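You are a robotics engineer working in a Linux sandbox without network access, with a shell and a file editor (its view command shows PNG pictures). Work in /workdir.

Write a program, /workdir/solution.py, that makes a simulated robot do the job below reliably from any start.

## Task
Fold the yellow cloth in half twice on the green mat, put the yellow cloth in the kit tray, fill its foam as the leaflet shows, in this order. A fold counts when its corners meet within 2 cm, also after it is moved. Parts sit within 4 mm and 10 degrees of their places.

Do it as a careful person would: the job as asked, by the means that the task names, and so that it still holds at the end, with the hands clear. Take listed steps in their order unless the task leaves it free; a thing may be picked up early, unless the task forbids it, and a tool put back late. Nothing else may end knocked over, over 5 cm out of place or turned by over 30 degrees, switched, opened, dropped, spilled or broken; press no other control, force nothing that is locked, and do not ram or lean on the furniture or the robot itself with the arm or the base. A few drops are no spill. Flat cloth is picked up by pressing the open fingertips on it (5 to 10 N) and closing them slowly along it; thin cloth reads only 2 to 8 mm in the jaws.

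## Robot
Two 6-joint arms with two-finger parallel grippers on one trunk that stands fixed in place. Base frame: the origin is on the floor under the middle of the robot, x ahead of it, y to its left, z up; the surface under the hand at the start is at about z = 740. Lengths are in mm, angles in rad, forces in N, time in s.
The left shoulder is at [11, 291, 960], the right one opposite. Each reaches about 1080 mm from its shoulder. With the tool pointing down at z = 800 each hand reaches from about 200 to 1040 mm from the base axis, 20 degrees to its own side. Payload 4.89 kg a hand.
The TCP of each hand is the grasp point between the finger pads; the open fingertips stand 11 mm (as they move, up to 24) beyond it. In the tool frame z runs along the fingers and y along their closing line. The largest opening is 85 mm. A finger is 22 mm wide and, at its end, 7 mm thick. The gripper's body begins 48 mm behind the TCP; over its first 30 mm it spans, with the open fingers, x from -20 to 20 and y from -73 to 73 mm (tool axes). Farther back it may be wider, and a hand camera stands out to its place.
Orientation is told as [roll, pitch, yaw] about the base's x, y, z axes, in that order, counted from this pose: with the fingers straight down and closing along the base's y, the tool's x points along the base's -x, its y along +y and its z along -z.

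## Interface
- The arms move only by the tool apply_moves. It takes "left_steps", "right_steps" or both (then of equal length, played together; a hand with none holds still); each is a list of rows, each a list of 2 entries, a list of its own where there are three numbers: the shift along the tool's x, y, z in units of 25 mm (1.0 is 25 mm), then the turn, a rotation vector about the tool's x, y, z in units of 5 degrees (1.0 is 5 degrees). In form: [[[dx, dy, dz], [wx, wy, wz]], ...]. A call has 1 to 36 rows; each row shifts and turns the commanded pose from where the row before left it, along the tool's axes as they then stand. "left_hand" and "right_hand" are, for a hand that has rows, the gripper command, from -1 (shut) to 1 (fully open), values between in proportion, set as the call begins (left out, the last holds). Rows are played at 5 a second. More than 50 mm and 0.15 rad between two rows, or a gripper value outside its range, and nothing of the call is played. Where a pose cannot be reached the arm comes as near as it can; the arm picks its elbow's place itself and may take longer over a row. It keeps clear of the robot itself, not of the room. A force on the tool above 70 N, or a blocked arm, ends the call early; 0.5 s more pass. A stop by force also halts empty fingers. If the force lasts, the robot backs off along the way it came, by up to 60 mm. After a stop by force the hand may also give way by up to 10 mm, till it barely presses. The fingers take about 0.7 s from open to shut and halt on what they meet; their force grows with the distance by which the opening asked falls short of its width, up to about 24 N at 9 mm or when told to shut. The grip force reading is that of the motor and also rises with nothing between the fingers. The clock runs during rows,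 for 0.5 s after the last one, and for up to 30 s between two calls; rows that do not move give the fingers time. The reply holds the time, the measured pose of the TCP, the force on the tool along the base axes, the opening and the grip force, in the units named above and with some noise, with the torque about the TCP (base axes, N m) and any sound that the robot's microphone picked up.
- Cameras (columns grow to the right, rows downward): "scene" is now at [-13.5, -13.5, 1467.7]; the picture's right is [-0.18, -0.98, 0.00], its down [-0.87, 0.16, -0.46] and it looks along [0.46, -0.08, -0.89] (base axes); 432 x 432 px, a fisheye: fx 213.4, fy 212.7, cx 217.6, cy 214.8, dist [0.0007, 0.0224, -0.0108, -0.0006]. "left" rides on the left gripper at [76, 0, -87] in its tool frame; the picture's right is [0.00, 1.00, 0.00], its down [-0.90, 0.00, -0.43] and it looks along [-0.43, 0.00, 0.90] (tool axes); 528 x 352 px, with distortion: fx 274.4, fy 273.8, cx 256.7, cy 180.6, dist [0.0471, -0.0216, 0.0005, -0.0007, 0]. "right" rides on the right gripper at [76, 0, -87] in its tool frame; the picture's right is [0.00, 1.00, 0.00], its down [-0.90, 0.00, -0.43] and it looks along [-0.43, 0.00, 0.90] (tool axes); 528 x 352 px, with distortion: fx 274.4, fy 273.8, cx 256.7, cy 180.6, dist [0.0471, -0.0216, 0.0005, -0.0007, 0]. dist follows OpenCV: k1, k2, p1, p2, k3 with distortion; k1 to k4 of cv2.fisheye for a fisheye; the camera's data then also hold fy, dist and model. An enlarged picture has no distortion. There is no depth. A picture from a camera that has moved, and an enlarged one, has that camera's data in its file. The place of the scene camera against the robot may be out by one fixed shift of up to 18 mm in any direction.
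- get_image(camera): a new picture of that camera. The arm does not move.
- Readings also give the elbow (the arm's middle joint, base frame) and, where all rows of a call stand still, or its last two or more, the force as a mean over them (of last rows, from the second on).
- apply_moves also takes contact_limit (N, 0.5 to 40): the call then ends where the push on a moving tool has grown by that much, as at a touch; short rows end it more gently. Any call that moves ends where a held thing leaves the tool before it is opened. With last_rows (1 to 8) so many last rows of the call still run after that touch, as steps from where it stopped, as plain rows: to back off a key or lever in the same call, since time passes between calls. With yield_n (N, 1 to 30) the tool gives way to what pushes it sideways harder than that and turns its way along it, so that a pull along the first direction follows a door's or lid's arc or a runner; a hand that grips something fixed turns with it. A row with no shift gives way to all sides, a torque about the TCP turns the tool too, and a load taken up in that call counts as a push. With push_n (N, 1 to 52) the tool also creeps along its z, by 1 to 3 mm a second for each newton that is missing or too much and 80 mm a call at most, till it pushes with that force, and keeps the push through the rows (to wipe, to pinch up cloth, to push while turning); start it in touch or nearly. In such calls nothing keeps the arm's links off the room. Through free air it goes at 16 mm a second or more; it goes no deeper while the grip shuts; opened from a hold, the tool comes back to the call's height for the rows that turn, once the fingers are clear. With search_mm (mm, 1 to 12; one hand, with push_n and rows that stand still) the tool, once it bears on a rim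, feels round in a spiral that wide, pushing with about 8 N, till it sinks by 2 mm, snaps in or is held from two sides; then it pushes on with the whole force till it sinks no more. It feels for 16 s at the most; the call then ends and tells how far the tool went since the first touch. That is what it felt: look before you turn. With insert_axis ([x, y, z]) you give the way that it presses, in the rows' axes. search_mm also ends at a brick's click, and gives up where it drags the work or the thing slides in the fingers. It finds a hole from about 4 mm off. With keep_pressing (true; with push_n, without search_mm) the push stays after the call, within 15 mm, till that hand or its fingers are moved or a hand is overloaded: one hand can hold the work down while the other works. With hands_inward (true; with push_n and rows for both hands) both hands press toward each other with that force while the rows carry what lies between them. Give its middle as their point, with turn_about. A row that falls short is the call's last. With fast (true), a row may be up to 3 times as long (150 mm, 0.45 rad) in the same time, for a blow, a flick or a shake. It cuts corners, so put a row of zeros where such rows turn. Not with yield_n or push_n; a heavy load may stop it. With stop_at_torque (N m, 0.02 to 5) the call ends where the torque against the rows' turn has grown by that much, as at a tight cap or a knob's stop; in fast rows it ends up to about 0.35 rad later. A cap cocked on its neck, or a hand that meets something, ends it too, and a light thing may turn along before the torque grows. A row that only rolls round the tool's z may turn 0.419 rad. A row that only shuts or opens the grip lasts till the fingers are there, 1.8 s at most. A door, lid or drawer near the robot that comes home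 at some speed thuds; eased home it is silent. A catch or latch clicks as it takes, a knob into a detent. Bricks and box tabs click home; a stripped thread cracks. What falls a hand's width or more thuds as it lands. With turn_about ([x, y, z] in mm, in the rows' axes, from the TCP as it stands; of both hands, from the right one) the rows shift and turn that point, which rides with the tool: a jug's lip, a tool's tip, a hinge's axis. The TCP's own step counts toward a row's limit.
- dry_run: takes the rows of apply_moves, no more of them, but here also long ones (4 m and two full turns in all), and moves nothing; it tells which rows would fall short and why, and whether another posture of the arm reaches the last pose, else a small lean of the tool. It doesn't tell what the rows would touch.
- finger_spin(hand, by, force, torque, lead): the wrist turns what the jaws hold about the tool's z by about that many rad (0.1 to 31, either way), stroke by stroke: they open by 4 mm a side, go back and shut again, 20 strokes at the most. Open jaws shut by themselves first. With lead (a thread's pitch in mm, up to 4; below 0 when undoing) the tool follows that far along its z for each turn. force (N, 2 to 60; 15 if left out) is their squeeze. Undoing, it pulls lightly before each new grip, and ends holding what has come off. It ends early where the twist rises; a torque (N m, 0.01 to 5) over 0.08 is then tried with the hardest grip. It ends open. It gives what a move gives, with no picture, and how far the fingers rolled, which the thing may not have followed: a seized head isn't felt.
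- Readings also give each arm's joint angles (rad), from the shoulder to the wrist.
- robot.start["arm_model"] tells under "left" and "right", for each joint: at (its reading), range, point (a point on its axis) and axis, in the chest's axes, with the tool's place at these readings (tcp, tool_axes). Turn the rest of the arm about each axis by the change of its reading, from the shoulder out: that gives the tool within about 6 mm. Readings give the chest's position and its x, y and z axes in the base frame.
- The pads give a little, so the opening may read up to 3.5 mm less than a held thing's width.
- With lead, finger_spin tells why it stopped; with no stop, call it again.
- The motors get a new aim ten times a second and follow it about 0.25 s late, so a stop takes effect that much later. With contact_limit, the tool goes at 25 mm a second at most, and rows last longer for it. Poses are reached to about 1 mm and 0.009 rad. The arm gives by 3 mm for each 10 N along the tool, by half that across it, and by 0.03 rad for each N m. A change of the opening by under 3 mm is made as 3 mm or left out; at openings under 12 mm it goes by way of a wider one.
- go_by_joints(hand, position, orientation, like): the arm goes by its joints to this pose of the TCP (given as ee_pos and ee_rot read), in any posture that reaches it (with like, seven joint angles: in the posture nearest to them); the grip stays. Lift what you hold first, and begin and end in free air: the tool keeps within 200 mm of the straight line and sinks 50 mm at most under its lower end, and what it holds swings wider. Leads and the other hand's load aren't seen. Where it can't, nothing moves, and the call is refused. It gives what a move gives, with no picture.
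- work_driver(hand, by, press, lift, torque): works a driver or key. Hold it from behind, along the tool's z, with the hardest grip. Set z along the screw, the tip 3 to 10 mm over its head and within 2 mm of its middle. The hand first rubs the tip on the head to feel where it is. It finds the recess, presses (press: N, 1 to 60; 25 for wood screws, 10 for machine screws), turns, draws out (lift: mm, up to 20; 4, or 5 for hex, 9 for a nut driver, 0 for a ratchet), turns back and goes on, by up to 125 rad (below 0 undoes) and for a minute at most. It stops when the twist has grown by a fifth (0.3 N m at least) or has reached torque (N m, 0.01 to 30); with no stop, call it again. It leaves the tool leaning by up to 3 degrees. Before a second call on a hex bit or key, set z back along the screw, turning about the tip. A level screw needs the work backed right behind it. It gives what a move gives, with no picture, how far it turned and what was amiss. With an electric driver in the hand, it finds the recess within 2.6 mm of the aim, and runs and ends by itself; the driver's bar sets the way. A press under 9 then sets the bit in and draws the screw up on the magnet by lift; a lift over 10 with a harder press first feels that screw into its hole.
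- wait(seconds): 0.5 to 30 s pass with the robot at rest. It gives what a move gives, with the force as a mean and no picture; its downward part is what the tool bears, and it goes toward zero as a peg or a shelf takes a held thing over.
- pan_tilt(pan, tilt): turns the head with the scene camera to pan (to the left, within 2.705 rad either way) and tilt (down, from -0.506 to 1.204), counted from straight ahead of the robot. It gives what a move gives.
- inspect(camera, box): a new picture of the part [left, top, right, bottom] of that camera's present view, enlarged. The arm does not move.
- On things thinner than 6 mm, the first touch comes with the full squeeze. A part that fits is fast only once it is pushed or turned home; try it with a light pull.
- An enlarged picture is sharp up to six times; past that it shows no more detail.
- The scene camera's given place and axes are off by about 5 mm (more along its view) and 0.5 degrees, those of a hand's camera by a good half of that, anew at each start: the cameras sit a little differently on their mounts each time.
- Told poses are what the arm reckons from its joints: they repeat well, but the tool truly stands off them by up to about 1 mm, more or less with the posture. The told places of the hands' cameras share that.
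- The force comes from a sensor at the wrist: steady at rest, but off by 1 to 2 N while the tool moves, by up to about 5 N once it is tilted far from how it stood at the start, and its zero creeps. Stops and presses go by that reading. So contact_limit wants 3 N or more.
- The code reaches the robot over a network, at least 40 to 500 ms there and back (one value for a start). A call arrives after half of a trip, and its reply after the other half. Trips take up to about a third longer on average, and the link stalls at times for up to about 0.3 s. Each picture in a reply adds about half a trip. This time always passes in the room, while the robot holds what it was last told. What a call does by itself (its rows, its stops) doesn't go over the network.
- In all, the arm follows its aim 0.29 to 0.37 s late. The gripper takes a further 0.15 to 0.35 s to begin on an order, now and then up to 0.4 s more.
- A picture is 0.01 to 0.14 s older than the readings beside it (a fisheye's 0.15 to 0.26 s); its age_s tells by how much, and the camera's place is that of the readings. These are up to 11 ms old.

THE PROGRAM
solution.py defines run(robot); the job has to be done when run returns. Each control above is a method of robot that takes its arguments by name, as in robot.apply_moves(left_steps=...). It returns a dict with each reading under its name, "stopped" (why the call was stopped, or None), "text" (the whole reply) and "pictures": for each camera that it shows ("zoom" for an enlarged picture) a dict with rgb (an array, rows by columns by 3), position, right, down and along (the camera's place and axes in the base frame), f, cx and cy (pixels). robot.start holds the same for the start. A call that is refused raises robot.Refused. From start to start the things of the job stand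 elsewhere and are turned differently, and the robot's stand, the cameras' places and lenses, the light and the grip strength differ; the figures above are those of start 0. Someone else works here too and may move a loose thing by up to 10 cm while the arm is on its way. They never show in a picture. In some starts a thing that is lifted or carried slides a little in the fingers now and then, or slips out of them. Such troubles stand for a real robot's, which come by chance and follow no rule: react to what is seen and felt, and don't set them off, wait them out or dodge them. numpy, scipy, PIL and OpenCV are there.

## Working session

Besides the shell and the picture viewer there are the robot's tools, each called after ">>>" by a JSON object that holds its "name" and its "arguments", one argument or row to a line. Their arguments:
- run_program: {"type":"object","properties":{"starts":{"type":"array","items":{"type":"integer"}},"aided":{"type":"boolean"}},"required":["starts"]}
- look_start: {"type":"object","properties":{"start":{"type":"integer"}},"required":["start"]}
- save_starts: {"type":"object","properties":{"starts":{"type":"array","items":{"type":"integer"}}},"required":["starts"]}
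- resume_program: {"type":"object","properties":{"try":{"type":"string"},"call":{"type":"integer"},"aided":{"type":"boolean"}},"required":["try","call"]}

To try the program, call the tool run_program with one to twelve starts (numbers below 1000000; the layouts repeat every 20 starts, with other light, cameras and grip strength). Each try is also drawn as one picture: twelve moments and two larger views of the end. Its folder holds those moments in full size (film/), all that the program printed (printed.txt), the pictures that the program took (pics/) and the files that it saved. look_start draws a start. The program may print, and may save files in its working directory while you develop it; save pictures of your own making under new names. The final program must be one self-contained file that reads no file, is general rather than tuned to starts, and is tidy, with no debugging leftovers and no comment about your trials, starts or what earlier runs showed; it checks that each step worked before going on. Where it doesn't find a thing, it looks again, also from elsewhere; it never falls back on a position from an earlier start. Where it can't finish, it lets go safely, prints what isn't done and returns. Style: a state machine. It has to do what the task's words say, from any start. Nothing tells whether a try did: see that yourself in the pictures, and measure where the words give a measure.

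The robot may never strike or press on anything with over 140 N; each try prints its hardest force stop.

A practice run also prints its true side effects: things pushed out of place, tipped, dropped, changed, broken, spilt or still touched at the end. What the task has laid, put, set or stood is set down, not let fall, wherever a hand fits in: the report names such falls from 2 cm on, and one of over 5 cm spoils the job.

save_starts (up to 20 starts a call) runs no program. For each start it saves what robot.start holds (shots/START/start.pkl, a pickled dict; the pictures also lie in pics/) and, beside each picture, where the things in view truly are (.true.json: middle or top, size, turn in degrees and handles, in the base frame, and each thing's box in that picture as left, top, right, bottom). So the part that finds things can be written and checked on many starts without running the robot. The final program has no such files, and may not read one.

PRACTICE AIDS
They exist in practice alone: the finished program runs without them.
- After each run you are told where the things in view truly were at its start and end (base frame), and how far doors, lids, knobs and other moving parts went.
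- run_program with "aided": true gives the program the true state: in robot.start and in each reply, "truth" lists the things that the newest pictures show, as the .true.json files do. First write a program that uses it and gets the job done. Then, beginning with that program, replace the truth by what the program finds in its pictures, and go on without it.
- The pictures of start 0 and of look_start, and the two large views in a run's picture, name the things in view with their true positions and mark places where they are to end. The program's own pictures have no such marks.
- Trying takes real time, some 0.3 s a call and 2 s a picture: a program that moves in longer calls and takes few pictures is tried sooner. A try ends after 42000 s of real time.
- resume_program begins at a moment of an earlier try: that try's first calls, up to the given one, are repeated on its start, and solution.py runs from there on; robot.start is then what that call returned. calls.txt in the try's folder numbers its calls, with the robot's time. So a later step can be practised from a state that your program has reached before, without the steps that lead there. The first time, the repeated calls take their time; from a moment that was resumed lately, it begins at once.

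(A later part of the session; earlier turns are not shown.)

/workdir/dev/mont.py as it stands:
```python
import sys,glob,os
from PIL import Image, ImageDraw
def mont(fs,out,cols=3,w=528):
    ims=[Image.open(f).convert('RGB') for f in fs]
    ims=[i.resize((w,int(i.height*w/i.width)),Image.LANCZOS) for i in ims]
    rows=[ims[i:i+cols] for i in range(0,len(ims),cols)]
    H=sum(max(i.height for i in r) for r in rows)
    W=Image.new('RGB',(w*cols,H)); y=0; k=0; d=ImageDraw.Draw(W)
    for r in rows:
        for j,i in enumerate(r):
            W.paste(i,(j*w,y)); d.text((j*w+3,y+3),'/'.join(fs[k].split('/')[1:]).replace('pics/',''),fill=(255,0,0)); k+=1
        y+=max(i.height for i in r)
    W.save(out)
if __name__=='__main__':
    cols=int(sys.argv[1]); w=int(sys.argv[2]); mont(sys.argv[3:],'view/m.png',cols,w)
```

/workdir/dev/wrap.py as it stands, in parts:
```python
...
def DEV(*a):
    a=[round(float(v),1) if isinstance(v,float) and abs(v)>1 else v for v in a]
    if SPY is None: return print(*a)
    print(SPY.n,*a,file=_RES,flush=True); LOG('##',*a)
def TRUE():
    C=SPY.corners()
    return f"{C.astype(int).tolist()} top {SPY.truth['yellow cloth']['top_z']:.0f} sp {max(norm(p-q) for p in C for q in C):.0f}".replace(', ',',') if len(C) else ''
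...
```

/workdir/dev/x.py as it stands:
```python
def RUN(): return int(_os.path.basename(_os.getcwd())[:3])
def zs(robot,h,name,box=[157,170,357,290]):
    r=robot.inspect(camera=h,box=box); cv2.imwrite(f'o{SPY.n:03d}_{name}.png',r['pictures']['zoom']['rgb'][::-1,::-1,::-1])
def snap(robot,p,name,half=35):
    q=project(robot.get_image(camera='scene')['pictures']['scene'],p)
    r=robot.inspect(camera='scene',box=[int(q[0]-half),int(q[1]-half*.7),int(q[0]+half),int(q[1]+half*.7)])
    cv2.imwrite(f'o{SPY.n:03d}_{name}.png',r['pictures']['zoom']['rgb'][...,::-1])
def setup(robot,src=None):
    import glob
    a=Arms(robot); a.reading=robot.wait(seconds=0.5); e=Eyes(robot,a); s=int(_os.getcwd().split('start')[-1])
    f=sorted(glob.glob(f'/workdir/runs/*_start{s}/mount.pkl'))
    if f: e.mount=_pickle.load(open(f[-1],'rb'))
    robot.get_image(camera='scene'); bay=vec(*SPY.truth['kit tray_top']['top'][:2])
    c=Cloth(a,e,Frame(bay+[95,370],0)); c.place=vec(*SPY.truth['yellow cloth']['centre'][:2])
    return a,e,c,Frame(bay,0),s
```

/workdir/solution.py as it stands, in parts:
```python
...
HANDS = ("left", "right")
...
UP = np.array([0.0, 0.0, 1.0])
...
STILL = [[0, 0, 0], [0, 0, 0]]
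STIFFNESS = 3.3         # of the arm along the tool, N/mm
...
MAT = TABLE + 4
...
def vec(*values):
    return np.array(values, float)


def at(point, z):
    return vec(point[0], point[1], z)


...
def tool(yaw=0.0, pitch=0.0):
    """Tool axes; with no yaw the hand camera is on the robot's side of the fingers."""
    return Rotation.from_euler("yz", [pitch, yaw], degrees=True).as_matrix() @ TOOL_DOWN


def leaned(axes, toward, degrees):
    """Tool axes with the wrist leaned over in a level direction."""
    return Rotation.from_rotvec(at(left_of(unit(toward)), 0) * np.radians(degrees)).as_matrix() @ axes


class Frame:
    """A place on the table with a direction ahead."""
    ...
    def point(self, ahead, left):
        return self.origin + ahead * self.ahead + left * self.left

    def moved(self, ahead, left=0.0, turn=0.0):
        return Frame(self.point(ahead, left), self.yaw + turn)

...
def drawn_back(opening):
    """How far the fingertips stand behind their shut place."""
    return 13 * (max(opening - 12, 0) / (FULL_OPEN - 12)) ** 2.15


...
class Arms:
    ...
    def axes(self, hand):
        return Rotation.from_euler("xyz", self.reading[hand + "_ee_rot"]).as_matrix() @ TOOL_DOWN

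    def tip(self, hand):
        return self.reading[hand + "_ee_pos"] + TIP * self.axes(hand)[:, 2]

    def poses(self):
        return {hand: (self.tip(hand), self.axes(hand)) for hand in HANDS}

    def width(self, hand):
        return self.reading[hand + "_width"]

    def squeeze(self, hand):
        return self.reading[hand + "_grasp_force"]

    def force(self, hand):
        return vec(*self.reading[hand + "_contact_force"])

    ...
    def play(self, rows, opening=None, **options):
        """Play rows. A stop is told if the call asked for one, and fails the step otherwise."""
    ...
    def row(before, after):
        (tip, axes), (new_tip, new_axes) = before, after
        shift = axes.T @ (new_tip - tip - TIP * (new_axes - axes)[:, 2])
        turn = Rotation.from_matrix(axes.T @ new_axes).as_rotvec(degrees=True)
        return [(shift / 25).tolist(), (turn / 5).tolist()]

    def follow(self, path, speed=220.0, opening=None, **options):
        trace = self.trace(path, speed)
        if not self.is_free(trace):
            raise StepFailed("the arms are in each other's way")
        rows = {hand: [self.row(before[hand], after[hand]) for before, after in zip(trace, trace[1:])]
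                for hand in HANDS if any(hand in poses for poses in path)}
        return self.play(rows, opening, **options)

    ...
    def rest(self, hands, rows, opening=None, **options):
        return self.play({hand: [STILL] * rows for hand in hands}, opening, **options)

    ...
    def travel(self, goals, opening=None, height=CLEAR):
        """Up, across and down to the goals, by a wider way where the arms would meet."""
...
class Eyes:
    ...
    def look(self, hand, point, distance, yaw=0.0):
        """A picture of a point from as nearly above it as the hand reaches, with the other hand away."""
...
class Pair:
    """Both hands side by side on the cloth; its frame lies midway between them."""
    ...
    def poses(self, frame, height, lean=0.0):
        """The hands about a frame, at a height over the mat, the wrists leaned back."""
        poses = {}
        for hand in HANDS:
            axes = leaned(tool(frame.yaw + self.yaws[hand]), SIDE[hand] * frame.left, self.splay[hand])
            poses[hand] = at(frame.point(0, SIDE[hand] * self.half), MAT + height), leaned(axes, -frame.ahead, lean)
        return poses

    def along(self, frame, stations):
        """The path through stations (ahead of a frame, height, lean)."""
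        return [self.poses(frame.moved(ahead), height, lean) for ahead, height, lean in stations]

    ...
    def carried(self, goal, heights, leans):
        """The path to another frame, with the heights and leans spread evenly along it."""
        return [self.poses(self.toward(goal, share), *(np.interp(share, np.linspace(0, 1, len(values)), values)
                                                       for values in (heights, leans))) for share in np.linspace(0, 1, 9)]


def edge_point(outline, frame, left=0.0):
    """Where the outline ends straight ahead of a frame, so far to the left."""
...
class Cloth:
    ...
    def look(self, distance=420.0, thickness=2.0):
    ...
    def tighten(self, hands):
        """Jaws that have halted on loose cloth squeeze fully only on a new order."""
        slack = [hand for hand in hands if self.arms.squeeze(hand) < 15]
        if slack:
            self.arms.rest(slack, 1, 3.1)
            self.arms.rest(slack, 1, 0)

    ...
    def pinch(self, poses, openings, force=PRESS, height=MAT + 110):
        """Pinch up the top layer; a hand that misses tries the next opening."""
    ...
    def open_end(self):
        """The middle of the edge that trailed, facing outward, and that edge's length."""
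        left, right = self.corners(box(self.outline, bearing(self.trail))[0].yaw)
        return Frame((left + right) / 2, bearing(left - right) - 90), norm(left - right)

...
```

View /workdir/view/m.png

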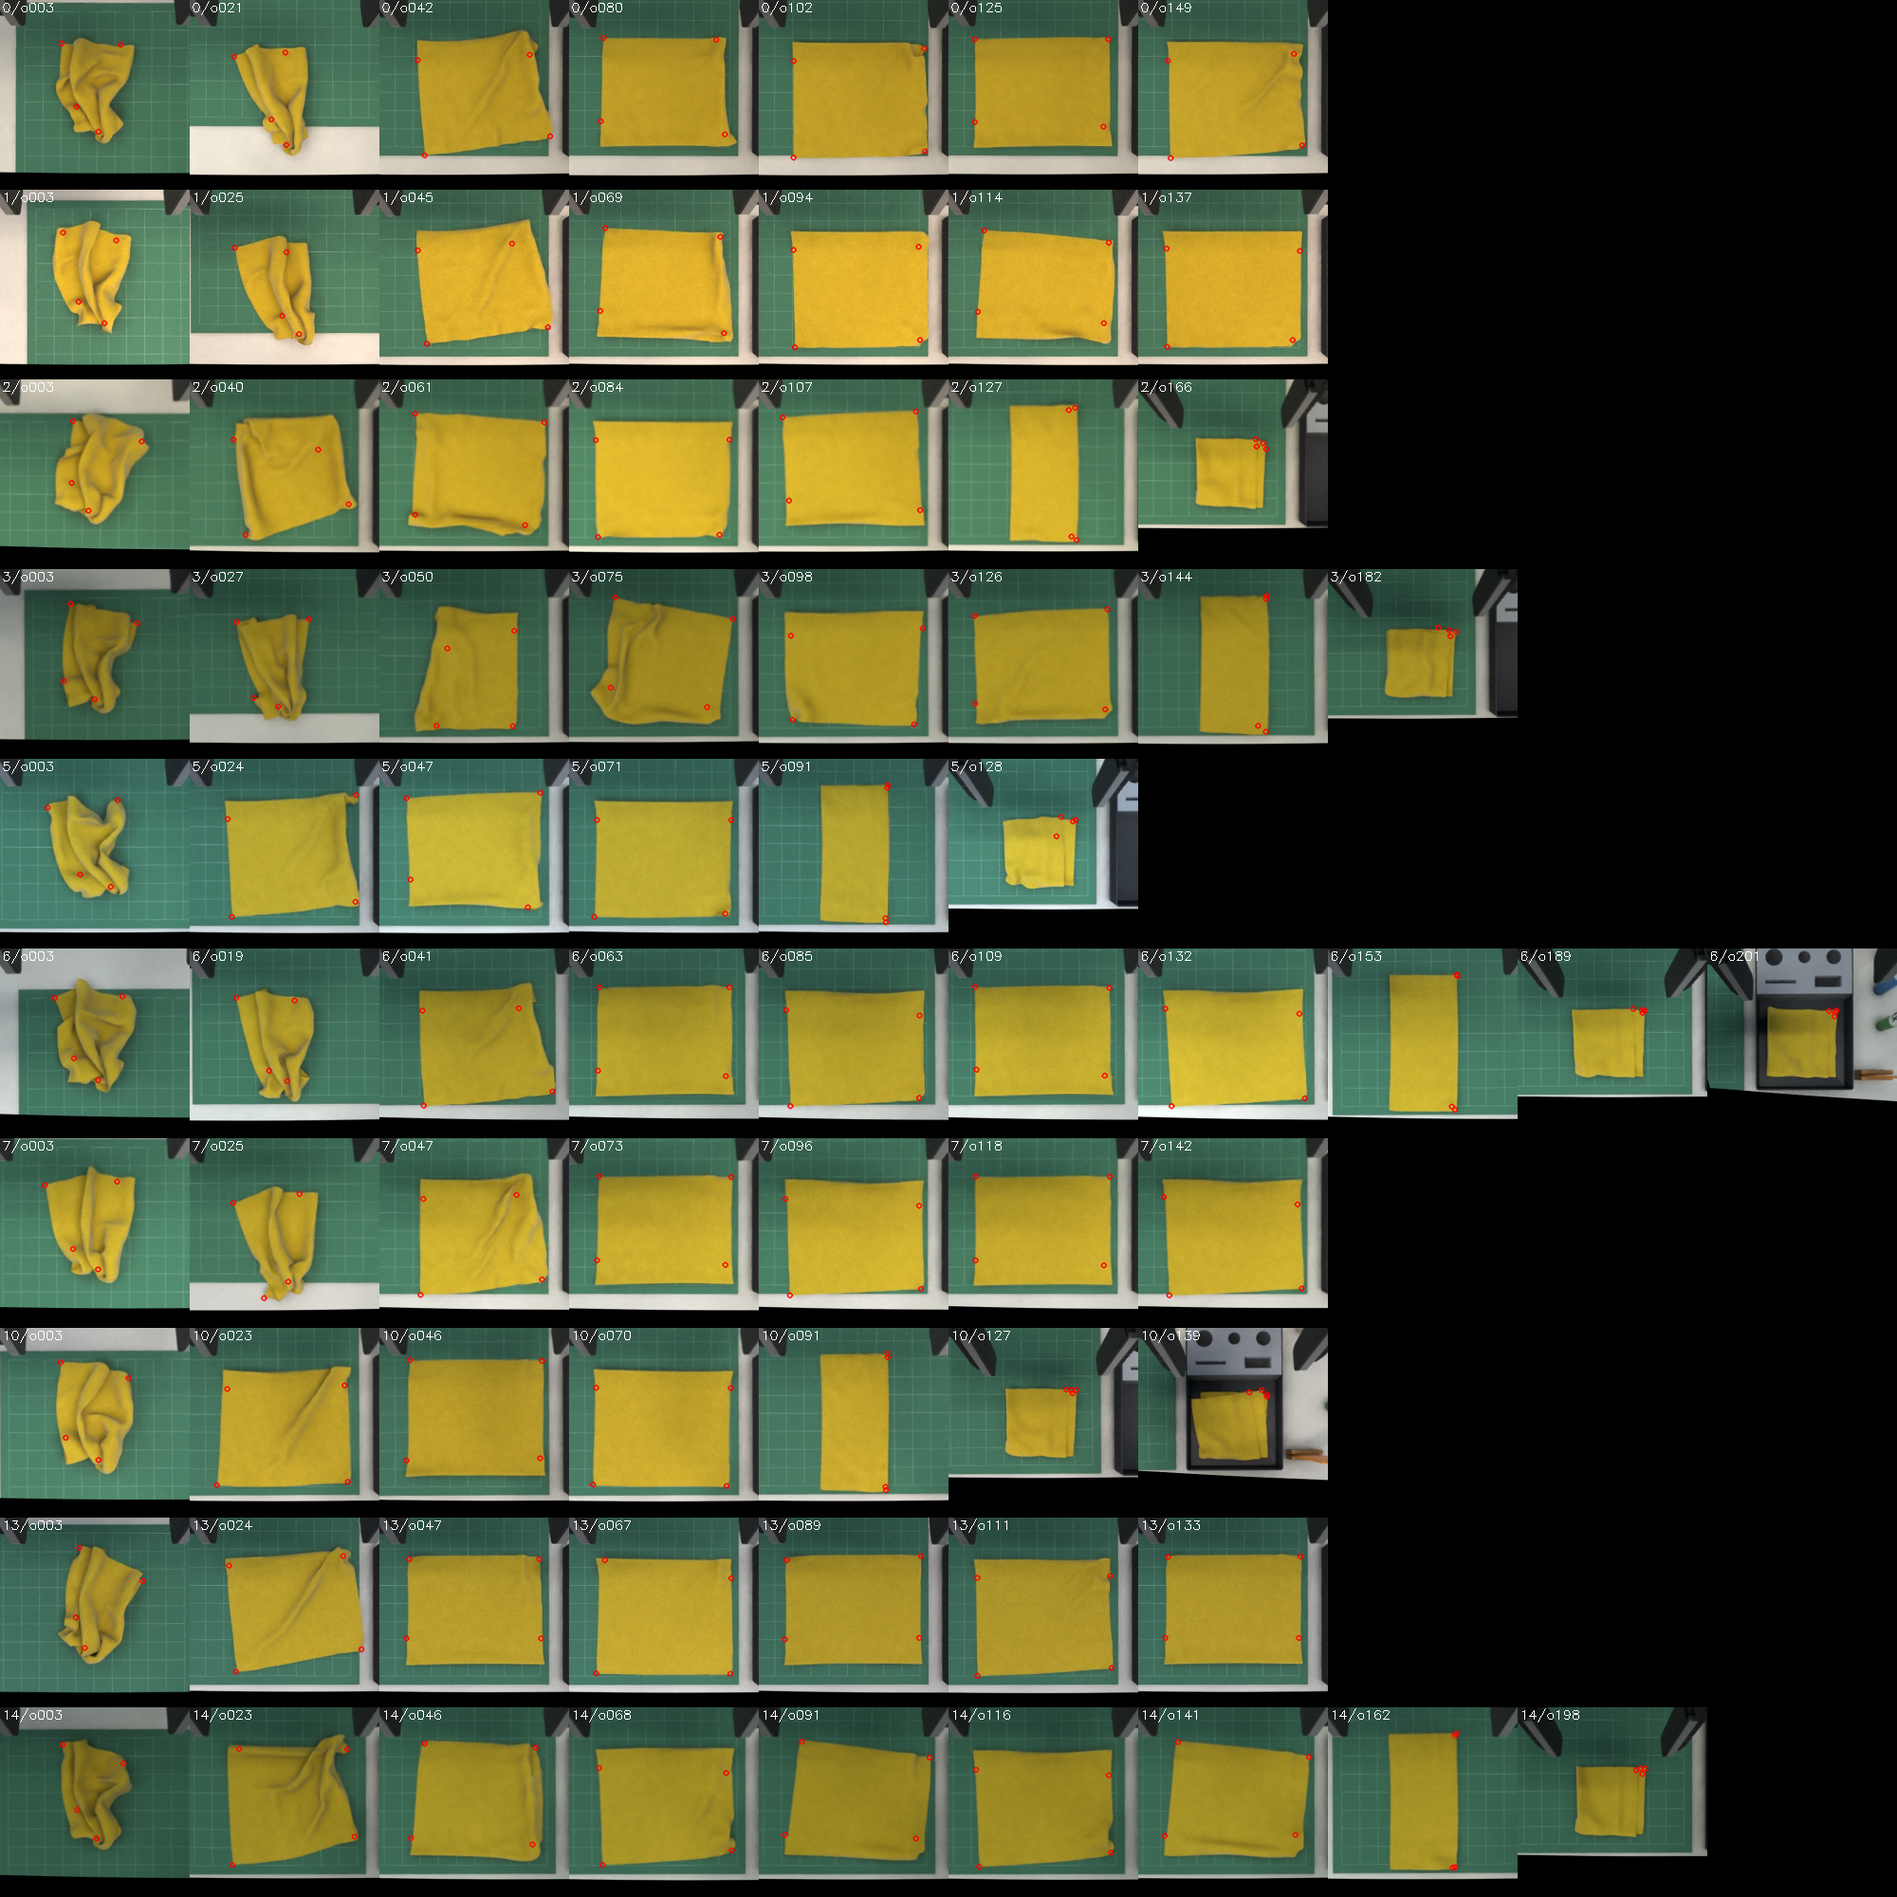

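```bash
cd /workdir; for s in 6 10 14; do echo == $s; awk '/widths/{b=""} {b=b"\n"$0} END{print b}' runs/091_start$s/res.txt | grep -v pressed | sed 's/{[^}]*}//' | cut -c1-150; done; echo; cat runs/088_start9/res.txt | cut -c1-170; ls dev
```

```text
== 6

132   widths 293.6 [299, 299, 299, 304]
144   take  [[588,157,745],[607,-137,745],[775,-126,745],[786,169,745]] top 764 sp 355
147   hangs [2.3, 2.6] [595.2 -56.3 890. ] [[883,-58,754],[594,-61,759],[586,-63,760],[880,-60,760]] top 901 sp 297
153 look 44679 [301. 152.] 0.0 [[884,45,745],[594,56,755],[587,49,761],[881,44,746]] top 761 sp 297
153 FOLD1 11.6
166   take  [[884,45,746],[595,55,755],[607,47,752],[852,42,746]] top 760 sp 289
180   take  [[867,40,746],[607,52,755],[616,48,752],[837,40,747]] top 784 sp 260
183   hangs [2.0, 2.3] [865.7 -40.5 890.7] [[891,-50,762],[852,-38,763],[857,-34,759],[883,-26,760]] top 904 sp 41
189 look 22752 [151. 161.] 0.0 [[762,-51,753],[763,-45,745],[757,-46,745],[766,-26,751]] top 763 sp 25
189 FOLD2 25.4
193   shut [2.0, 3.3] [[763,-51,754],[763,-45,745],[757,-46,745],[766,-26,751]] top 770 sp 25
195   hangs [2.0, 3.3] [ 849.8 -347.2  921.3] [[873,-362,783],[853,-358,785],[856,-353,784],[873,-345,789]] top 927 sp 24
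196   laid [array([1.6, 0.3, 6.7]), array([ 0.7, -1.1,  5.9])] [[753,-365,753],[749,-362,745],[741,-361,745],[752,-349,753]] top 762 sp 18
201 look 22708 [156. 155.] -1.4 [[752,-365,754],[748,-363,745],[739,-361,745],[751,-349,753]] top 764 sp 19
201 STOW 18.8
== 10

70   widths 296.0 [301, 299, 298, 299]
82   take  [[567,212,745],[564,-83,745],[761,-92,745],[762,203,748]] top 760 sp 361
85   hangs [2.4, 2.4] [546.3 -55.3 890.8] [[836,-59,760],[543,-65,763],[535,-69,762],[828,-59,765]] top 903 sp 301
91 look 45014 [307. 152.] 0.0 [[835,46,745],[542,50,752],[535,49,757],[827,45,746]] top 757 sp 300
91 FOLD1 8.7
105   take  [[835,46,748],[543,52,754],[559,46,748],[805,44,747]] top 762 sp 292
118   take  [[816,39,745],[553,49,753],[561,47,748],[793,41,747]] top 778 sp 263
121   hangs [2.0, 2.4] [815.  -40.2 891.3] [[841,-50,763],[801,-34,760],[805,-32,760],[831,-25,763]] top 905 sp 43
127 look 22804 [153. 157.] 0.0 [[712,-52,752],[712,-42,745],[705,-44,745],[713,-30,750]] top 767 sp 22
127 FOLD2 22.1
131   shut [2.4, 2.9] [[714,-47,753],[712,-42,745],[705,-44,745],[712,-20,750]] top 768 sp 27
133   hangs [2.4, 2.9] [ 799.6 -297.9  923.3] [[841,-293,788],[811,-303,784],[808,-307,785],[831,-264,795]] top 930 sp 50
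134   laid [array([0.3, 0. , 6.8]), array([1.6, 1.1, 6.1])] [[703,-303,753],[694,-313,745],[688,-314,745],[698,-276,750]] top 767 sp 40
139 look 23394 [155. 170.] 1.9 [[702,-303,752],[692,-314,745],[687,-315,745],[697,-276,750]] top 764 sp 41
139 STOW 40.6
== 14

141   widths 293.0 [299, 298, 298, 300]
153   take  [[561,170,745],[563,-120,747],[716,-149,749],[751,143,752]] top 765 sp 355
156   hangs [2.4, 2.4] [495.9 -54.9 890.2] [[783,-62,754],[490,-62,764],[488,-72,763],[778,-66,760]] top 900 sp 295
162 look 44636 [302. 152.] 0.4677102863788605 [[784,46,745],[489,54,752],[490,49,764],[780,49,753]] top 766 sp 295
162 FOLD1 13.0
175   take  [[784,46,745],[489,54,753],[511,46,758],[757,49,754]] top 764 sp 295
189   take  [[769,43,745],[503,49,753],[516,48,762],[757,50,754]] top 773 sp 266
192   hangs [2.4, 2.4] [764.5 -40.5 890.5] [[793,-54,762],[754,-37,757],[747,-36,765],[795,-36,768]] top 908 sp 49
198 look 22586 [154. 154.] -1.7 [[664,-52,756],[664,-42,745],[652,-46,745],[660,-32,760]] top 767 sp 22
198 FOLD2 22.0
202   shut [2.4, 2.4] [[665,-51,756],[664,-42,745],[652,-46,745],[662,-32,760]] top 768 sp 23
204   hangs [2.4, 2.4] [ 751.1 -347.1  920.6] [[776,-352,775],[763,-349,776],[753,-346,783],[779,-340,786]] top 929 sp 27
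205   laid [array([2.4, 0. , 6.9]), array([2.5, 0. , 7.7])] [[657,-361,756],[653,-354,745],[643,-356,745],[651,-346,760]] top 763 sp 20
207 FAILED the arms are in each other's way

5 look 43925 [303. 152.] -0.39788818359375 [[803,6,745],[506,6,752],[502,10,752],[797,4,746]] top 754 sp 301
11   pressed {'right': 2.9}
16   take {'right': (2.4, 28.6)} [[803,6,747],[508,7,754],[534,0,747],[773,3,747]] top 760 sp 295
23   pressed {'right': 1.6}
29   take {'right': (2.4, 29.1)} [[785,-6,747],[523,0,754],[533,-3,748],[764,-4,747]] top 767 sp 262
36   pressed {'right': 6.9}
38 back [0.6 0.8 0.9] [[785,-6,746],[522,0,753],[532,-3,748],[776,-6,747]] top 774 sp 263
43 3.1 28.7 [[784,-6,747],[524,0,754],[538,-7,748],[765,-8,745]] top 774 sp 260
49   pressed {'left': 2.5}
52   take {'left': (1.9, 29.2)} [[784,-4,745],[524,1,754],[538,-3,748],[765,-4,746]] top 776 sp 260
55 hangs [1.9, 3.1] [652.1  16.5 918.8] [[670,4,781],[646,7,783],[644,2,802],[664,0,804]] top 942 sp 33
58 laid [[667,-2,749],[668,5,745],[645,-1,745],[643,-5,748]] top 775 sp 27
63 look 23050 [166. 151.] -4.2 [[667,-2,749],[668,5,745],[645,-1,745],[644,-5,749]] top 768 sp 26
c1.py
cal.py
cloth_v1.txt
cloth_v2.txt
cloth_v3.txt
cloth_v4.txt
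cloth_v5.txt
cloth_v6.txt
cloth_v7.txt
e1.py
e2.py
e3.py
e4.py
e5.py
env.py
f1.py
f2.py
f3.py
f4.py
f5.py
f6.py
fake.py
g1.py
g2.py
g3.py
g4.py
h1.py
h2.py
h3.py
h4.py
h5.py
j1.py
j2.py
k1.py
k2.py
k3.py
k4.py
k5.py
k6.py
k7.py
k8.py
last.sh
lib0.py
m1.py
m2.py
mont.py
old_body.py
old_core.py
r1.py
r2.py
rows.py
see.sh
short.sh
spade.py
t1.py
t_cloth.py
two.sh
v1.py
vis0.py
wrap.py
x.py
```

```bash
cd /workdir && for s in 2 3 5; do echo == $s; awk '/widths/{b=""} {b=b"\n"$0} END{print b}' runs/091_start$s/res.txt | grep -v "pressed\|FOLD" | sed 's/{[^}]*}//' | cut -c1-150; done; python3 dev/mont.py 4 450 runs/091_start2/o107_look.png runs/091_start2/o127_look.png runs/091_start2/o166_look.png runs/091_start3/o182_look.png runs/091_start5/o071_look.png runs/091_start5/o091_look.png runs/091_start5/o128_look.png runs/091_start6/o189_look.png
```

```text
== 2

107   widths 292.4 [301, 300, 299, 301]
118   take  [[627,247,745],[610,-44,751],[807,-34,748],[795,261,745]] top 760 sp 357
121   hangs [2.4, 2.9] [545.8 -54.6 890.8] [[817,-70,765],[546,-60,761],[535,-64,762],[829,-66,762]] top 902 sp 294
127 look 45100 [304. 154.] 0.0 [[824,64,765],[546,58,752],[538,47,754],[829,50,765]] top 768 sp 291
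140   take  [[806,62,765],[549,55,756],[563,42,748],[805,49,766]] top 767 sp 257
157   take  [[804,65,766],[565,51,757],[571,43,748],[804,52,768]] top 775 sp 240
160   hangs [1.9, 2.4] [815.1  -0.2 891.1] [[856,-1,773],[799,5,769],[806,2,767],[841,18,760]] top 905 sp 57
166 look 22724 [155. 157.] -2.8 [[708,-6,766],[701,8,745],[695,-13,745],[717,10,754]] top 767 sp 33
== 3

126   widths 292.6 [297, 297, 295, 300]
135   take  [[598,255,745],[586,-33,750],[788,-35,748],[771,258,745]] top 771 sp 347
138   hangs [2.4, 2.4] [548.  -55.5 891.2] [[833,-64,759],[545,-64,773],[533,-66,764],[826,-63,766]] top 902 sp 300
144 look 45438 [307. 153.] -0.23197174072265625 [[833,46,747],[547,65,754],[534,48,762],[826,47,749]] top 762 sp 299
159   take  [[833,46,748],[547,59,755],[557,44,748],[804,47,747]] top 760 sp 286
173   take  [[816,42,746],[554,55,756],[560,47,750],[794,43,748]] top 782 sp 263
176   hangs [1.9, 1.9] [814.8  -1.4 891.3] [[841,-12,764],[799,11,764],[784,30,750],[835,4,777]] top 905 sp 72
182 look 22119 [155. 153.] -1.8 [[711,-13,754],[714,2,745],[720,26,745],[701,-1,753]] top 767 sp 41
== 5

71   widths 293.0 [299, 295, 294, 297]
82   take  [[513,258,745],[521,-31,761],[709,-43,745],[710,252,745]] top 764 sp 359
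85   hangs [2.6, 2.6] [497.1 -55.3 890.7] [[784,-65,757],[497,-48,761],[482,-65,762],[778,-64,762]] top 902 sp 302
91 look 44524 [305. 151.] -0.23197174072265625 [[784,45,745],[491,50,750],[482,49,754],[778,46,747]] top 754 sp 302
105   take  [[784,46,747],[493,52,753],[507,48,753],[753,44,748]] top 761 sp 291
119   take  [[767,39,747],[502,49,752],[515,46,751],[745,43,748]] top 774 sp 265
122   hangs [1.9, 2.6] [764.8   0.4 890.9] [[796,-5,763],[770,0,761],[736,25,770],[784,22,756]] top 904 sp 67
128 look 22872 [158. 160.] 2.1 [[664,-11,755],[661,-5,745],[628,31,751],[671,21,747]] top 766 sp 55
```

View /workdir/view/m.png

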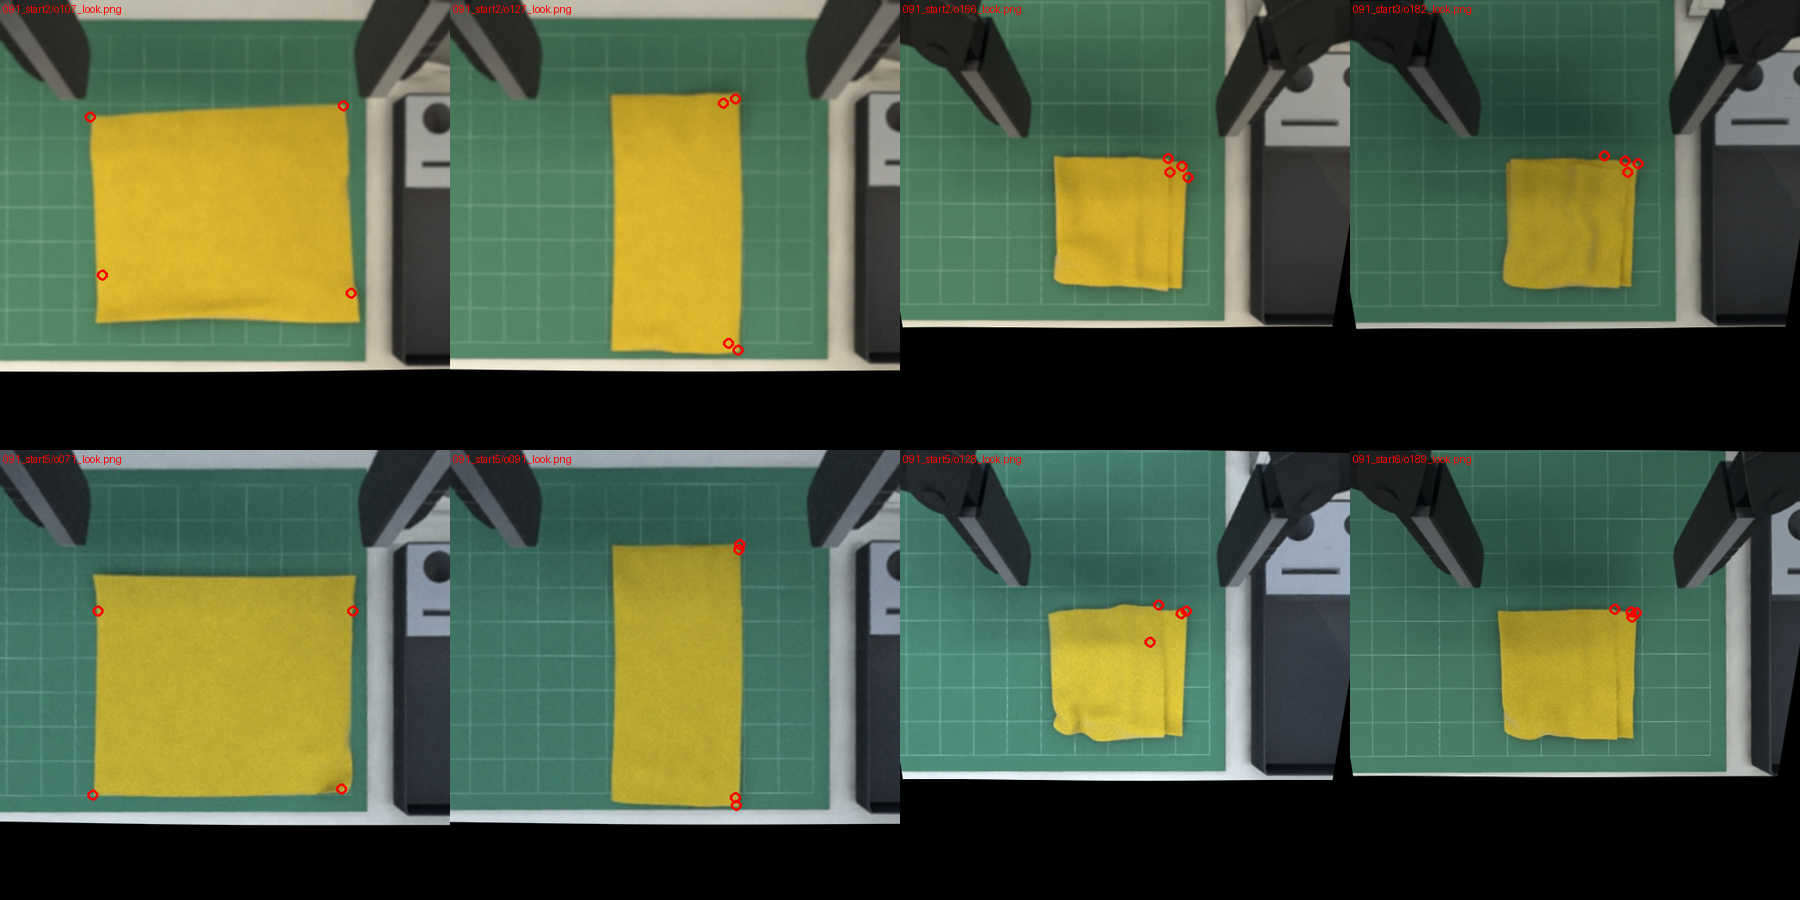

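```bash
cd /workdir; awk '/def gather/,/def let_go/' dev/cloth_v7.txt; awk '/def stow/,0' dev/cloth_v7.txt; awk '/def bear/,/def shut/' dev/cloth_v7.txt;  awk '/def take_end/,/def fold_twice/' dev/cloth_v7.txt | head -40; grep -n "def " dev/cloth_v7.txt | tr -s ' ' | cut -c1-60 | tr '\n' ';'
```

```text
    def gather(self, pair, bite, thickness):
        """Take all layers of the edge that a pair of hands stands at."""
        poses = pair.poses(pair.frame.moved(bite), thickness / 2 + 3)
        self.take({hand: Grip(pose, pair.frame.ahead, thickness) for hand, pose in poses.items()}, bite + 5, 5)
        SHOT("shut")
        self.check_hold()

    def let_go(self, hands=HANDS):
    def stow(self, bay, bite=50):
        """Take the folded cloth by the edge where its corners meet and lay it in the tray."""
        pair = self.near_pair()
        self.gather(pair, bite, 7.0)
        lift = pair.poses(pair.frame.moved(bite + 17), 45, 10)
        pair.frame, pair.splay = pair.frame.moved(120), {"left": 14, "right": -10}
        self.arms.follow([lift, *pair.carried(bay.moved(95), (130, 170, 170), (10, 25))], speed=120)
        self.arms.rest(HANDS, 3)
        DEV("  hangs", [self.arms.width(h) for h in HANDS], self.arms.tip("right"), TRUE())
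        self.arms.follow([pair.poses(bay.moved(ahead), height, lean) for ahead, height, lean in
                          ((80, 163 - bite, 25), (55, 140 - bite, 25), (20, 110 - bite, 15), (bite - 62, 30, 8), (bite - 80, 22, 5))], speed=70)
        DEV("  laid", [self.arms.force(h) for h in HANDS], TRUE())
        self.let_go()
        self.place, self.trail = bay.origin, bay.ahead
        self.look(300, 8)
    def bear(self, grips, opening, next_opening):
        """Close the fingertips a little and even out their press on the cloth; tells how far off it is then."""
        def excess(hand):
            return self.arms.force(hand)[2] - self.unloaded[hand] - self.PRESS

        moves = {}
        for hand, grip in grips.items():
            tip, axes = grip.pose(next_opening)
            moves[hand] = grip.pose(opening), (tip + excess(hand) / STIFFNESS * UP, axes)
        self.arms.nudge(moves, next_opening)
        return max(abs(excess(hand)) for hand in grips)

    def take(self, grips, opening, step=9):
        """Set the open fingertips on the cloth and close them step by step; tells which hands caught nothing."""
        poses = {hand: grip.pose(opening) for hand, grip in grips.items()}
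        self.arms.travel({hand: (tip + 45 * UP, axes) for hand, (tip, axes) in poses.items()}, opening, MAT + 110)
        self.arms.rest(grips, 2)
        self.unloaded.update({hand: self.arms.force(hand)[2] for hand in grips})
        self.arms.follow([poses], speed=100)
        if not any(self.bear(grips, opening, opening) < 1 for _ in range(14)):
            raise StepFailed("the fingertips do not rest on the cloth")
        DEV("  pressed", {h: round(self.arms.tip(h)[2] - MAT + drawn_back(opening), 1) for h in grips})
        openings = [*np.linspace(opening, 14, round((opening - 14) / step) + 1), 0]
        for before, after in zip(openings, openings[1:]):
            self.bear(grips, before, after)
        for _ in range(5):
            if min(map(self.arms.squeeze, grips)) < 15:
                self.arms.rest(grips, 2)
        DEV("  take", {h: (self.arms.width(h), self.arms.squeeze(h)) for h in grips}, TRUE())
        return [hand for hand in grips if self.arms.width(hand) < self.HELD]

    def pinch(self, poses, openings):
        """Pinch up the top layer; a hand that misses tries the next opening."""
        for opening in openings:
            poses = {hand: poses[hand] for hand in self.take({hand: Grip(pose) for hand, pose in poses.items()}, opening)}
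            if not poses:
                return
        raise StepFailed("the fingers did not catch the cloth")

    def gather(self, pair, bite, thickness):
        """Take all layers of the edge that a pair of hands stands at."""
        poses = pair.poses(pair.frame.moved(bite), thickness / 2 + 3)
        self.take({hand: Grip(pose, pair.frame.ahead, thickness) for hand, pose in poses.items()}, bite + 5, 5)
        SHOT("shut")
        self.check_hold()

    def let_go(self, hands=HANDS):
        """Open the jaws at once, so that the pleat in them springs out, and leave upward."""
        self.arms.rest(hands, 5, 70)
        self.arms.shift(hands, 50 * UP, speed=120)

    def set_down(self):
        """Lay whatever the fingers still hold on the mat, trailing, and let it go."""
        hands = [hand for hand in HANDS if self.HELD < self.arms.width(hand) < 14]
        if hands:
            middle = np.mean([self.arms.tip(hand) for hand in hands], 0)
            onward = 1 if middle[0] < self.home.origin[0] else -1
            self.arms.shift(HANDS, at(self.home.point(110 * onward, 0), MAT + 25) - middle, speed=120)
            self.place, self.trail = self.home.origin, -onward * self.home.ahead
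        self.let_go()

    def corners(self, outward, fan=45.0):
        return [extreme(self.outline, heading(outward + turn)) for turn in (fan, -fan)]

    def draw_near(self):
        """Drag the cloth by its near end toward the robot, till both hands reach its far end."""
        way = unit(vec(200, 0) - self.place)
        near = self.outline[self.outline @ way > (self.outline @ way).max() - 70].mean(0) - 8 * way
        ends = list(zip(HANDS, self.corners(0)))
        pull = next((pull for pull in range(0, 250, 10)
                     if all(self.arms.body.reaches(hand, at(end + pull * way, MAT + 130), tool()) for hand, end in ends)), 250) + 40
        self.pinch({"left": (at(near, MAT + 8), tool())}, (60, 70, 80))
        self.arms.follow([{"left": (at(near + run * way, MAT + 17), tool())} for run in (0, pull)], speed=140)
        self.let_go(["left"])
        self.place, self.trail = self.place + pull * way, -way

    def open_end(self):
        """The middle of the edge that trailed, facing outward, and that edge's length."""
        left, right = self.corners(box(self.outline, bearing(self.trail))[0].yaw)
        return Frame((left + right) / 2, bearing(left - right) - 90), norm(left - right)

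    def lies_open(self):
        """Whether the cloth lies at its full width; the tuck at the end that was held falls out later."""
        end, length = self.open_end()
        ahead, left = end.local(self.outline).T
        if length < CLOTH - 8 or ahead.max() > 9 or ahead.min() > -0.8 * CLOTH:
            return False
        DEV("  widths", length, [round(np.ptp(left[np.abs(ahead + share * CLOTH) < 3])) for share in (0.1, 0.25, 0.5, 0.7)])
        return all(abs(np.ptp(left[np.abs(ahead + share * CLOTH) < 3]) - CLOTH) < 6 for share in (0.25, 0.5, 0.7))

    def lift_plans(self, corners):
        """Ways to take two corners and hang the cloth over the mat: (grips, pair, direction to lay it, path)."""
        for ends, yaws in product(sorted((corners, corners[::-1]), key=lambda ends: -ends[0][1]),
                                  ((-90, 90), (90, 90), (-90, -90))):
            inward = unit(self.place - (ends[0] + ends[1]) / 2)
            sides = [edge_direction(self.outline, corner, inward) for corner in ends]
            spots = [corner + self.FLAP * side + self.INSET * left_of(side) * np.sign(left_of(side) @ (self.place - corner))
                     for corner, side in zip(ends, sides)]
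            pair = Pair(*spots, np.interp(norm(spots[0] - spots[1]), (80, 180), (14, 0)), yaws)
            onward = -np.sign(pair.frame.ahead @ inward)
            grips = {hand: (at(spot, MAT + 4), leaned(tool(bearing(-onward * side) + pair.yaws[hand]),
                                                      SIDE[hand] * pair.frame.left, pair.splay[hand]))
                     for hand, spot, side in zip(HANDS, spots, sides)}
            start = {hand: (tip + 60 * UP, axes) for hand, (tip, axes) in grips.items()}
            pair.frame = pair.frame.moved(-40 * onward)
            path = pair.carried(self.home.moved(-150 * onward), (120, 215, 275, 290), (0, 0 if onward > 0 else 22))
            if self.arms.body.gap(start) > 2 * self.arms.LEAST_GAP and self.arms.can_follow(path, start, 10):
                yield grips, pair, onward, path

    def shake_out(self, crosswise=False):
        """Lift the cloth by the ends of its fullest edge, let it hang taut and lay it down trailing."""
        yaw = box(self.outline, bearing(self.trail))[0].yaw
        edges = [self.corners(yaw + turn, 50) for turn in (0, 90, -90, 180)]
        if not crosswise:
            edges = edges[:1]
        else:
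            edges.sort(key=lambda edge: abs(norm(np.subtract(*edge)) - CLOTH))
        plan = next((plan for edge in edges for plan in self.lift_plans(edge)), None)
        if plan is None:
            return self.draw_near()
        grips, pair, onward, path = plan
        DEV("  edges", [round(norm(np.subtract(*e))) for e in edges], [g[0] for g in grips.values()], pair.yaws)
        self.pinch(grips, (50, 56, 62))
        self.arms.follow(path)
        hang, lean = self.home.moved(-150 * onward), 0 if onward > 0 else 22
        pair.half, pair.splay = 145, dict.fromkeys(HANDS, 0)
        self.arms.follow([pair.poses(hang, 290, lean)], speed=20, contact_limit=3)
        pair.half = norm(self.arms.tip("left") - self.arms.tip("right")) / 2 - 1
        DEV("  gap", round(2 * pair.half + 2), onward, [self.arms.width(h) for h in HANDS], TRUE())
        self.arms.follow([pair.poses(hang.moved(onward * run), height, lean if height > 180 else 0) for run, height in
                          ((-15, 255), (30, 212), (160, 75), (220, 24), (250, 10))], speed=150)
        self.arms.rest(HANDS, 4, 26)
        self.arms.follow([pair.poses(hang.moved(onward * run), height) for run, height in ((295, 16), (295, 60))], speed=90)
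        self.place, self.trail = self.home.origin, -onward * self.home.ahead

    def spread(self):
        for _ in range(7):
            self.look()
            if self.lies_open():
                return
            try:
                self.shake_out()
            except HoldLost as e:
                DEV("LOST", e)
                self.set_down()
        raise StepFailed("the cloth does not lie open")

    def fold_once(self):
        """Lift the middle line till the halves hang together, and lay them down trailing."""
        middles = [self.open_end()[0].moved(-CLOTH / 2, 0, turn) for turn in (90, -90)]
        ends = [edge_point(self.outline, middle) - 12 * middle.ahead for middle in middles]
        pair = Pair(*sorted(ends, key=lambda end: -end[1]), yaws=(90, 90))
        goal = self.mat.moved(-22, max(30 - self.mat.origin[1], -110), -90)
        self.pinch(pair.poses(pair.frame, 3), (39, 42, 45))
        self.arms.follow([pair.poses(pair.frame, 175, 10)], speed=120)
        self.arms.follow(pair.carried(goal.moved(135), (175, 150), (10, 30)), speed=150)
        self.arms.rest(HANDS, 3)
        DEV("  hangs", [self.arms.width(h) for h in HANDS], TRUE())
        self.check_hold()
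        self.arms.follow([pair.poses(goal.moved(ahead), height, 30) for ahead, height in
                          ((135, 140), (95, 127), (55, 108), (20, 80), (-10, 45), (-30, 22), (-45, 10), (-70, 9))], speed=90)
        self.arms.rest(HANDS, 4, 16)
        self.arms.follow([pair.poses(goal.moved(ahead), height, 30) for ahead, height in ((-102, 31), (-115, 89))], speed=100)
        self.place, self.trail = goal.origin, goal.ahead
        self.look(thickness=3)

    def near_pair(self):
        """The hands at both corners of the folded cloth's near end."""
        frame = box(self.outline, self.mat.yaw + 180)[0]
        right, left = (frame.local(corner)[1] for corner in self.corners(frame.yaw, 60))
        return Pair(edge_point(self.outline, frame, left + self.INSET), edge_point(self.outline, frame, right - self.INSET), (4, 1))

    def left_behind(self, hand, edge):
        """How much cloth still lies where a hand has just lifted the edge away."""
        spots = [[at(edge.point(ahead, left), MAT + 2) for ahead in range(-6, 20)] for left in range(-30, 30)]
        return yellow(sample(self.eyes.picture(hand), spots)[0]).sum()

    def corner_below(self, hand, end):
        """The corner on a hand's side of the end that lies on the mat, seen while the hand carries the other end."""
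        plan = Plan(self.eyes.picture(hand), end.point(0, SIDE[hand] * CLOTH / 4), 55, MAT + 3, 0.5)
        SAVE(plan, "corner")
        for outline in plan.outlines(yellow(plan.rgb), 300):
            return extreme(outline, heading(end.yaw + 120 * SIDE[hand]))
        raise StepFailed("the cloth has moved during the fold")

    def fold_twice(self):
        """Lift the cloth by its near end, lay half of it going ahead and the other half coming back."""
        pair = self.near_pair()
        self.gather(pair, self.BITE, 3.4)
        end = Frame((self.mat.origin[0] - 100, pair.frame.origin[1]), self.mat.yaw)
        self.arms.follow([pair.poses(pair.frame.moved(48), 40, 5), pair.poses(end.moved(20), 200, 5),
                          pair.poses(end.moved(-40), 287, 5)], speed=120)
        self.arms.rest(HANDS, 3)
        DEV("  hangs", [self.arms.width(h) for h in HANDS], TRUE())
        self.arms.follow([pair.poses(end.moved(ahead), height, 5) for ahead, height in
                          ((-40, 275), (10, 258), (65, 238), (130, 205), (185, 130), (180, 108), (148, 92))], speed=90)
        self.arms.rest(HANDS, 1)
        fold, hems = (self.corner_below(hand, end) for hand in HANDS)
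        goal = Frame(hems, bearing(fold - hems) - 90).moved(0, pair.half + self.INSET)
        DEV("  goal", goal.yaw, end.local(hems), end.local(fold), TRUE())
        self.arms.follow([pair.poses(goal.moved(ahead), height, 5) for ahead, height in ((72, 47), (45, 28), (33, 24))], speed=90)
        DEV("  over", self.arms.tip("right"), TRUE())
        self.let_go()
        self.place, self.trail = goal.point(CLOTH / 4, 0), goal.ahead
        self.look(300, 6)

    def stow(self, bay, bite=50):
        """Take the folded cloth by the edge where its corners meet and lay it in the tray."""
        pair = self.near_pair()
        self.gather(pair, bite, 7.0)
        lift = pair.poses(pair.frame.moved(bite + 17), 45, 10)
        pair.frame, pair.splay = pair.frame.moved(120), {"left": 14, "right": -10}
        self.arms.follow([lift, *pair.carried(bay.moved(95), (130, 170, 170), (10, 25))], speed=120)
        self.arms.rest(HANDS, 3)
        DEV("  hangs", [self.arms.width(h) for h in HANDS], self.arms.tip("right"), TRUE())
        self.arms.follow([pair.poses(bay.moved(ahead), height, lean) for ahead, height, lean in
                          ((80, 163 - bite, 25), (55, 140 - bite, 25), (20, 110 - bite, 15), (bite - 62, 30, 8), (bite - 80, 22, 5))], speed=70)
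        DEV("  laid", [self.arms.force(h) for h in HANDS], TRUE())
        self.let_go()
        self.place, self.trail = bay.origin, bay.ahead
        self.look(300, 8)
6: def __init__(self, left, right, splay=0.0, yaws=(-90.0, 9;12: def poses(self, frame, height, lean=0.0):;20: def toward(self, goal, share):;25: def carried(self, goal, heights, leans):;38: def __init__(self, pose, inward=(0.0, 0.0), thickness=0.;42: def pose(self, opening):;47:def edge_point(outline, frame, left=0.0):;56:def edge_direction(outline, corner, inward):;72: def __init__(self, arms, eyes, mat):;80: def look(self, distance=420.0, thickness=2.0):;95: def check_hold(self, hands=HANDS):;99: def bear(self, grips, opening, next_opening):;101: def excess(hand):;111: def take(self, grips, opening, step=9):;130: def pinch(self, poses, openings):;138: def gather(self, pair, bite, thickness):;145: def let_go(self, hands=HANDS):;150: def set_down(self):;160: def corners(self, outward, fan=45.0):;163: def draw_near(self):;175: def open_end(self):;180: def lies_open(self):;189: def lift_plans(self, corners):;208: def shake_out(self, crosswise=False):;234: def spread(self):;246: def fold_once(self):;265: def near_pair(self):;271: def left_behind(self, hand, edge):;276: def corner_below(self, hand, end):;284: def fold_twice(self):;305: def stow(self, bay, bite=50):;
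```

```bash
cd /workdir && sed -n 35,45p dev/cloth_v7.txt && grep -n "BITE =" dev/cloth_v7.txt; cat > dev/ga.py <<'E'
def gpose(spot,inward,axes,opening,t):
    lean=np.degrees(np.arcsin(t/max(opening,25)))
    return at(spot-inward*max(opening,6)/2,MAT+t/2-drawn_back(opening)), leaned(axes,-inward,lean)
def gather(c,grips,opening,t,force=3.5):
    a=c.arms
    a.travel({h:(gpose(*g,opening,t)[0]+35*UP,gpose(*g,opening,t)[1]) for h,g in grips.items()},opening,MAT+110); a.rest(grips,2)
    want={h:a.force(h)[2]+force for h in grips}
    a.follow([{h:(gpose(*g,opening,t)[0]+2.5*UP,gpose(*g,opening,t)[1]) for h,g in grips.items()}],speed=100)
    def bear(o,n):
        rows={}
        for h,g in grips.items():
            p,A=gpose(*g,n,t); rows[h]=[a.row(gpose(*g,o,t),(p+(a.force(h)[2]-want[h])/STIFFNESS*UP,A)),STILL,STILL]
        with suppress(HoldLost): a.play(rows,n)
        return max(abs(a.force(h)[2]-want[h]) for h in grips)
    any(bear(opening,opening)<1 for _ in range(14))
    os_=[*np.linspace(opening,14,round((opening-14)/6)+1),0]
    for o,n in zip(os_,os_[1:]): bear(o,n)
    c.tighten(grips); DEV('  gather',[(a.width(h),a.squeeze(h)) for h in grips],TRUE())
E
cat > dev/r3.py <<'E'
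def run(robot):
    a,e,c,bay,s=setup(robot)
    c.trail=vec(0,-1); c.look(thickness=3)
    middle=c.open_end()[0]; hems,fold=edge_point(c.outline,middle),edge_point(c.outline,middle.moved(0,0,180)); out=middle.ahead
    a.travel(a.PARK)
    gather(c,{'right':(hems-34*out,-out,tool(middle.yaw+90))},39,3.4); zs(robot,'right','g',[107,120,407,320])
    rel=tool(middle.yaw+90).T@a.axes('right')
    pair=Pair(fold+22*out,hems-31*out,splay=(2,8),yaws=(-90,0))
    c.pinch({'left':pair.poses(pair.frame,2)['left']},(40,42,44),6.5); zs(robot,'right','p',[57,100,407,330])
    goal=Frame((c.mat.origin[0]-145,max(c.mat.origin[1]-120,20)),0)
    a.follow([pair.poses(pair.frame,20),pair.poses(pair.frame,175,10)],speed=110); a.rest(HANDS,3); DEV('up',[a.width(h) for h in HANDS],a.tip('right'),TRUE())
    snap(robot,at(pair.frame.origin,MAT+90),'up',45); zs(robot,'right','up',[57,100,407,330])
    a.follow(pair.carried(goal.moved(235),(175,147),(10,30)),speed=150); a.rest(HANDS,2); DEV('hang',a.tip('right'),TRUE())
    a.follow(pair.along(goal,((230,137,30),(180,128,30),(140,118,30),(100,106,30),(75,92,30),(45,60,30),(27,28,30),(16,14,30),(0,12,30))),speed=90); DEV('laid',a.tip('right'),TRUE())
    a.rest(HANDS,1,24); a.follow(pair.along(goal,((-28,60,22),(-40,120,0))),speed=100)
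    c.place=goal.point(60,0); c.look(300,8)
E
cat src/*.py dev/x.py dev/ga.py dev/r3.py dev/wrap.py > solution.py
```

```text
    the cloth there while the outer one comes along the mat and gathers all layers of the edge.
    """

    def __init__(self, pose, inward=(0.0, 0.0), thickness=0.0):
        self.tip, self.axes = pose
        self.inward, self.thickness = vec(*inward), thickness

    def pose(self, opening):
        lean = min(np.degrees(self.thickness / max(opening, 1)), 11)
        return self.tip - at(self.inward * max(opening, 5) / 2, drawn_back(opening)), leaned(self.axes, -self.inward, lean)

68:    BITE = 38.0         # of an edge is gathered into the jaws
```

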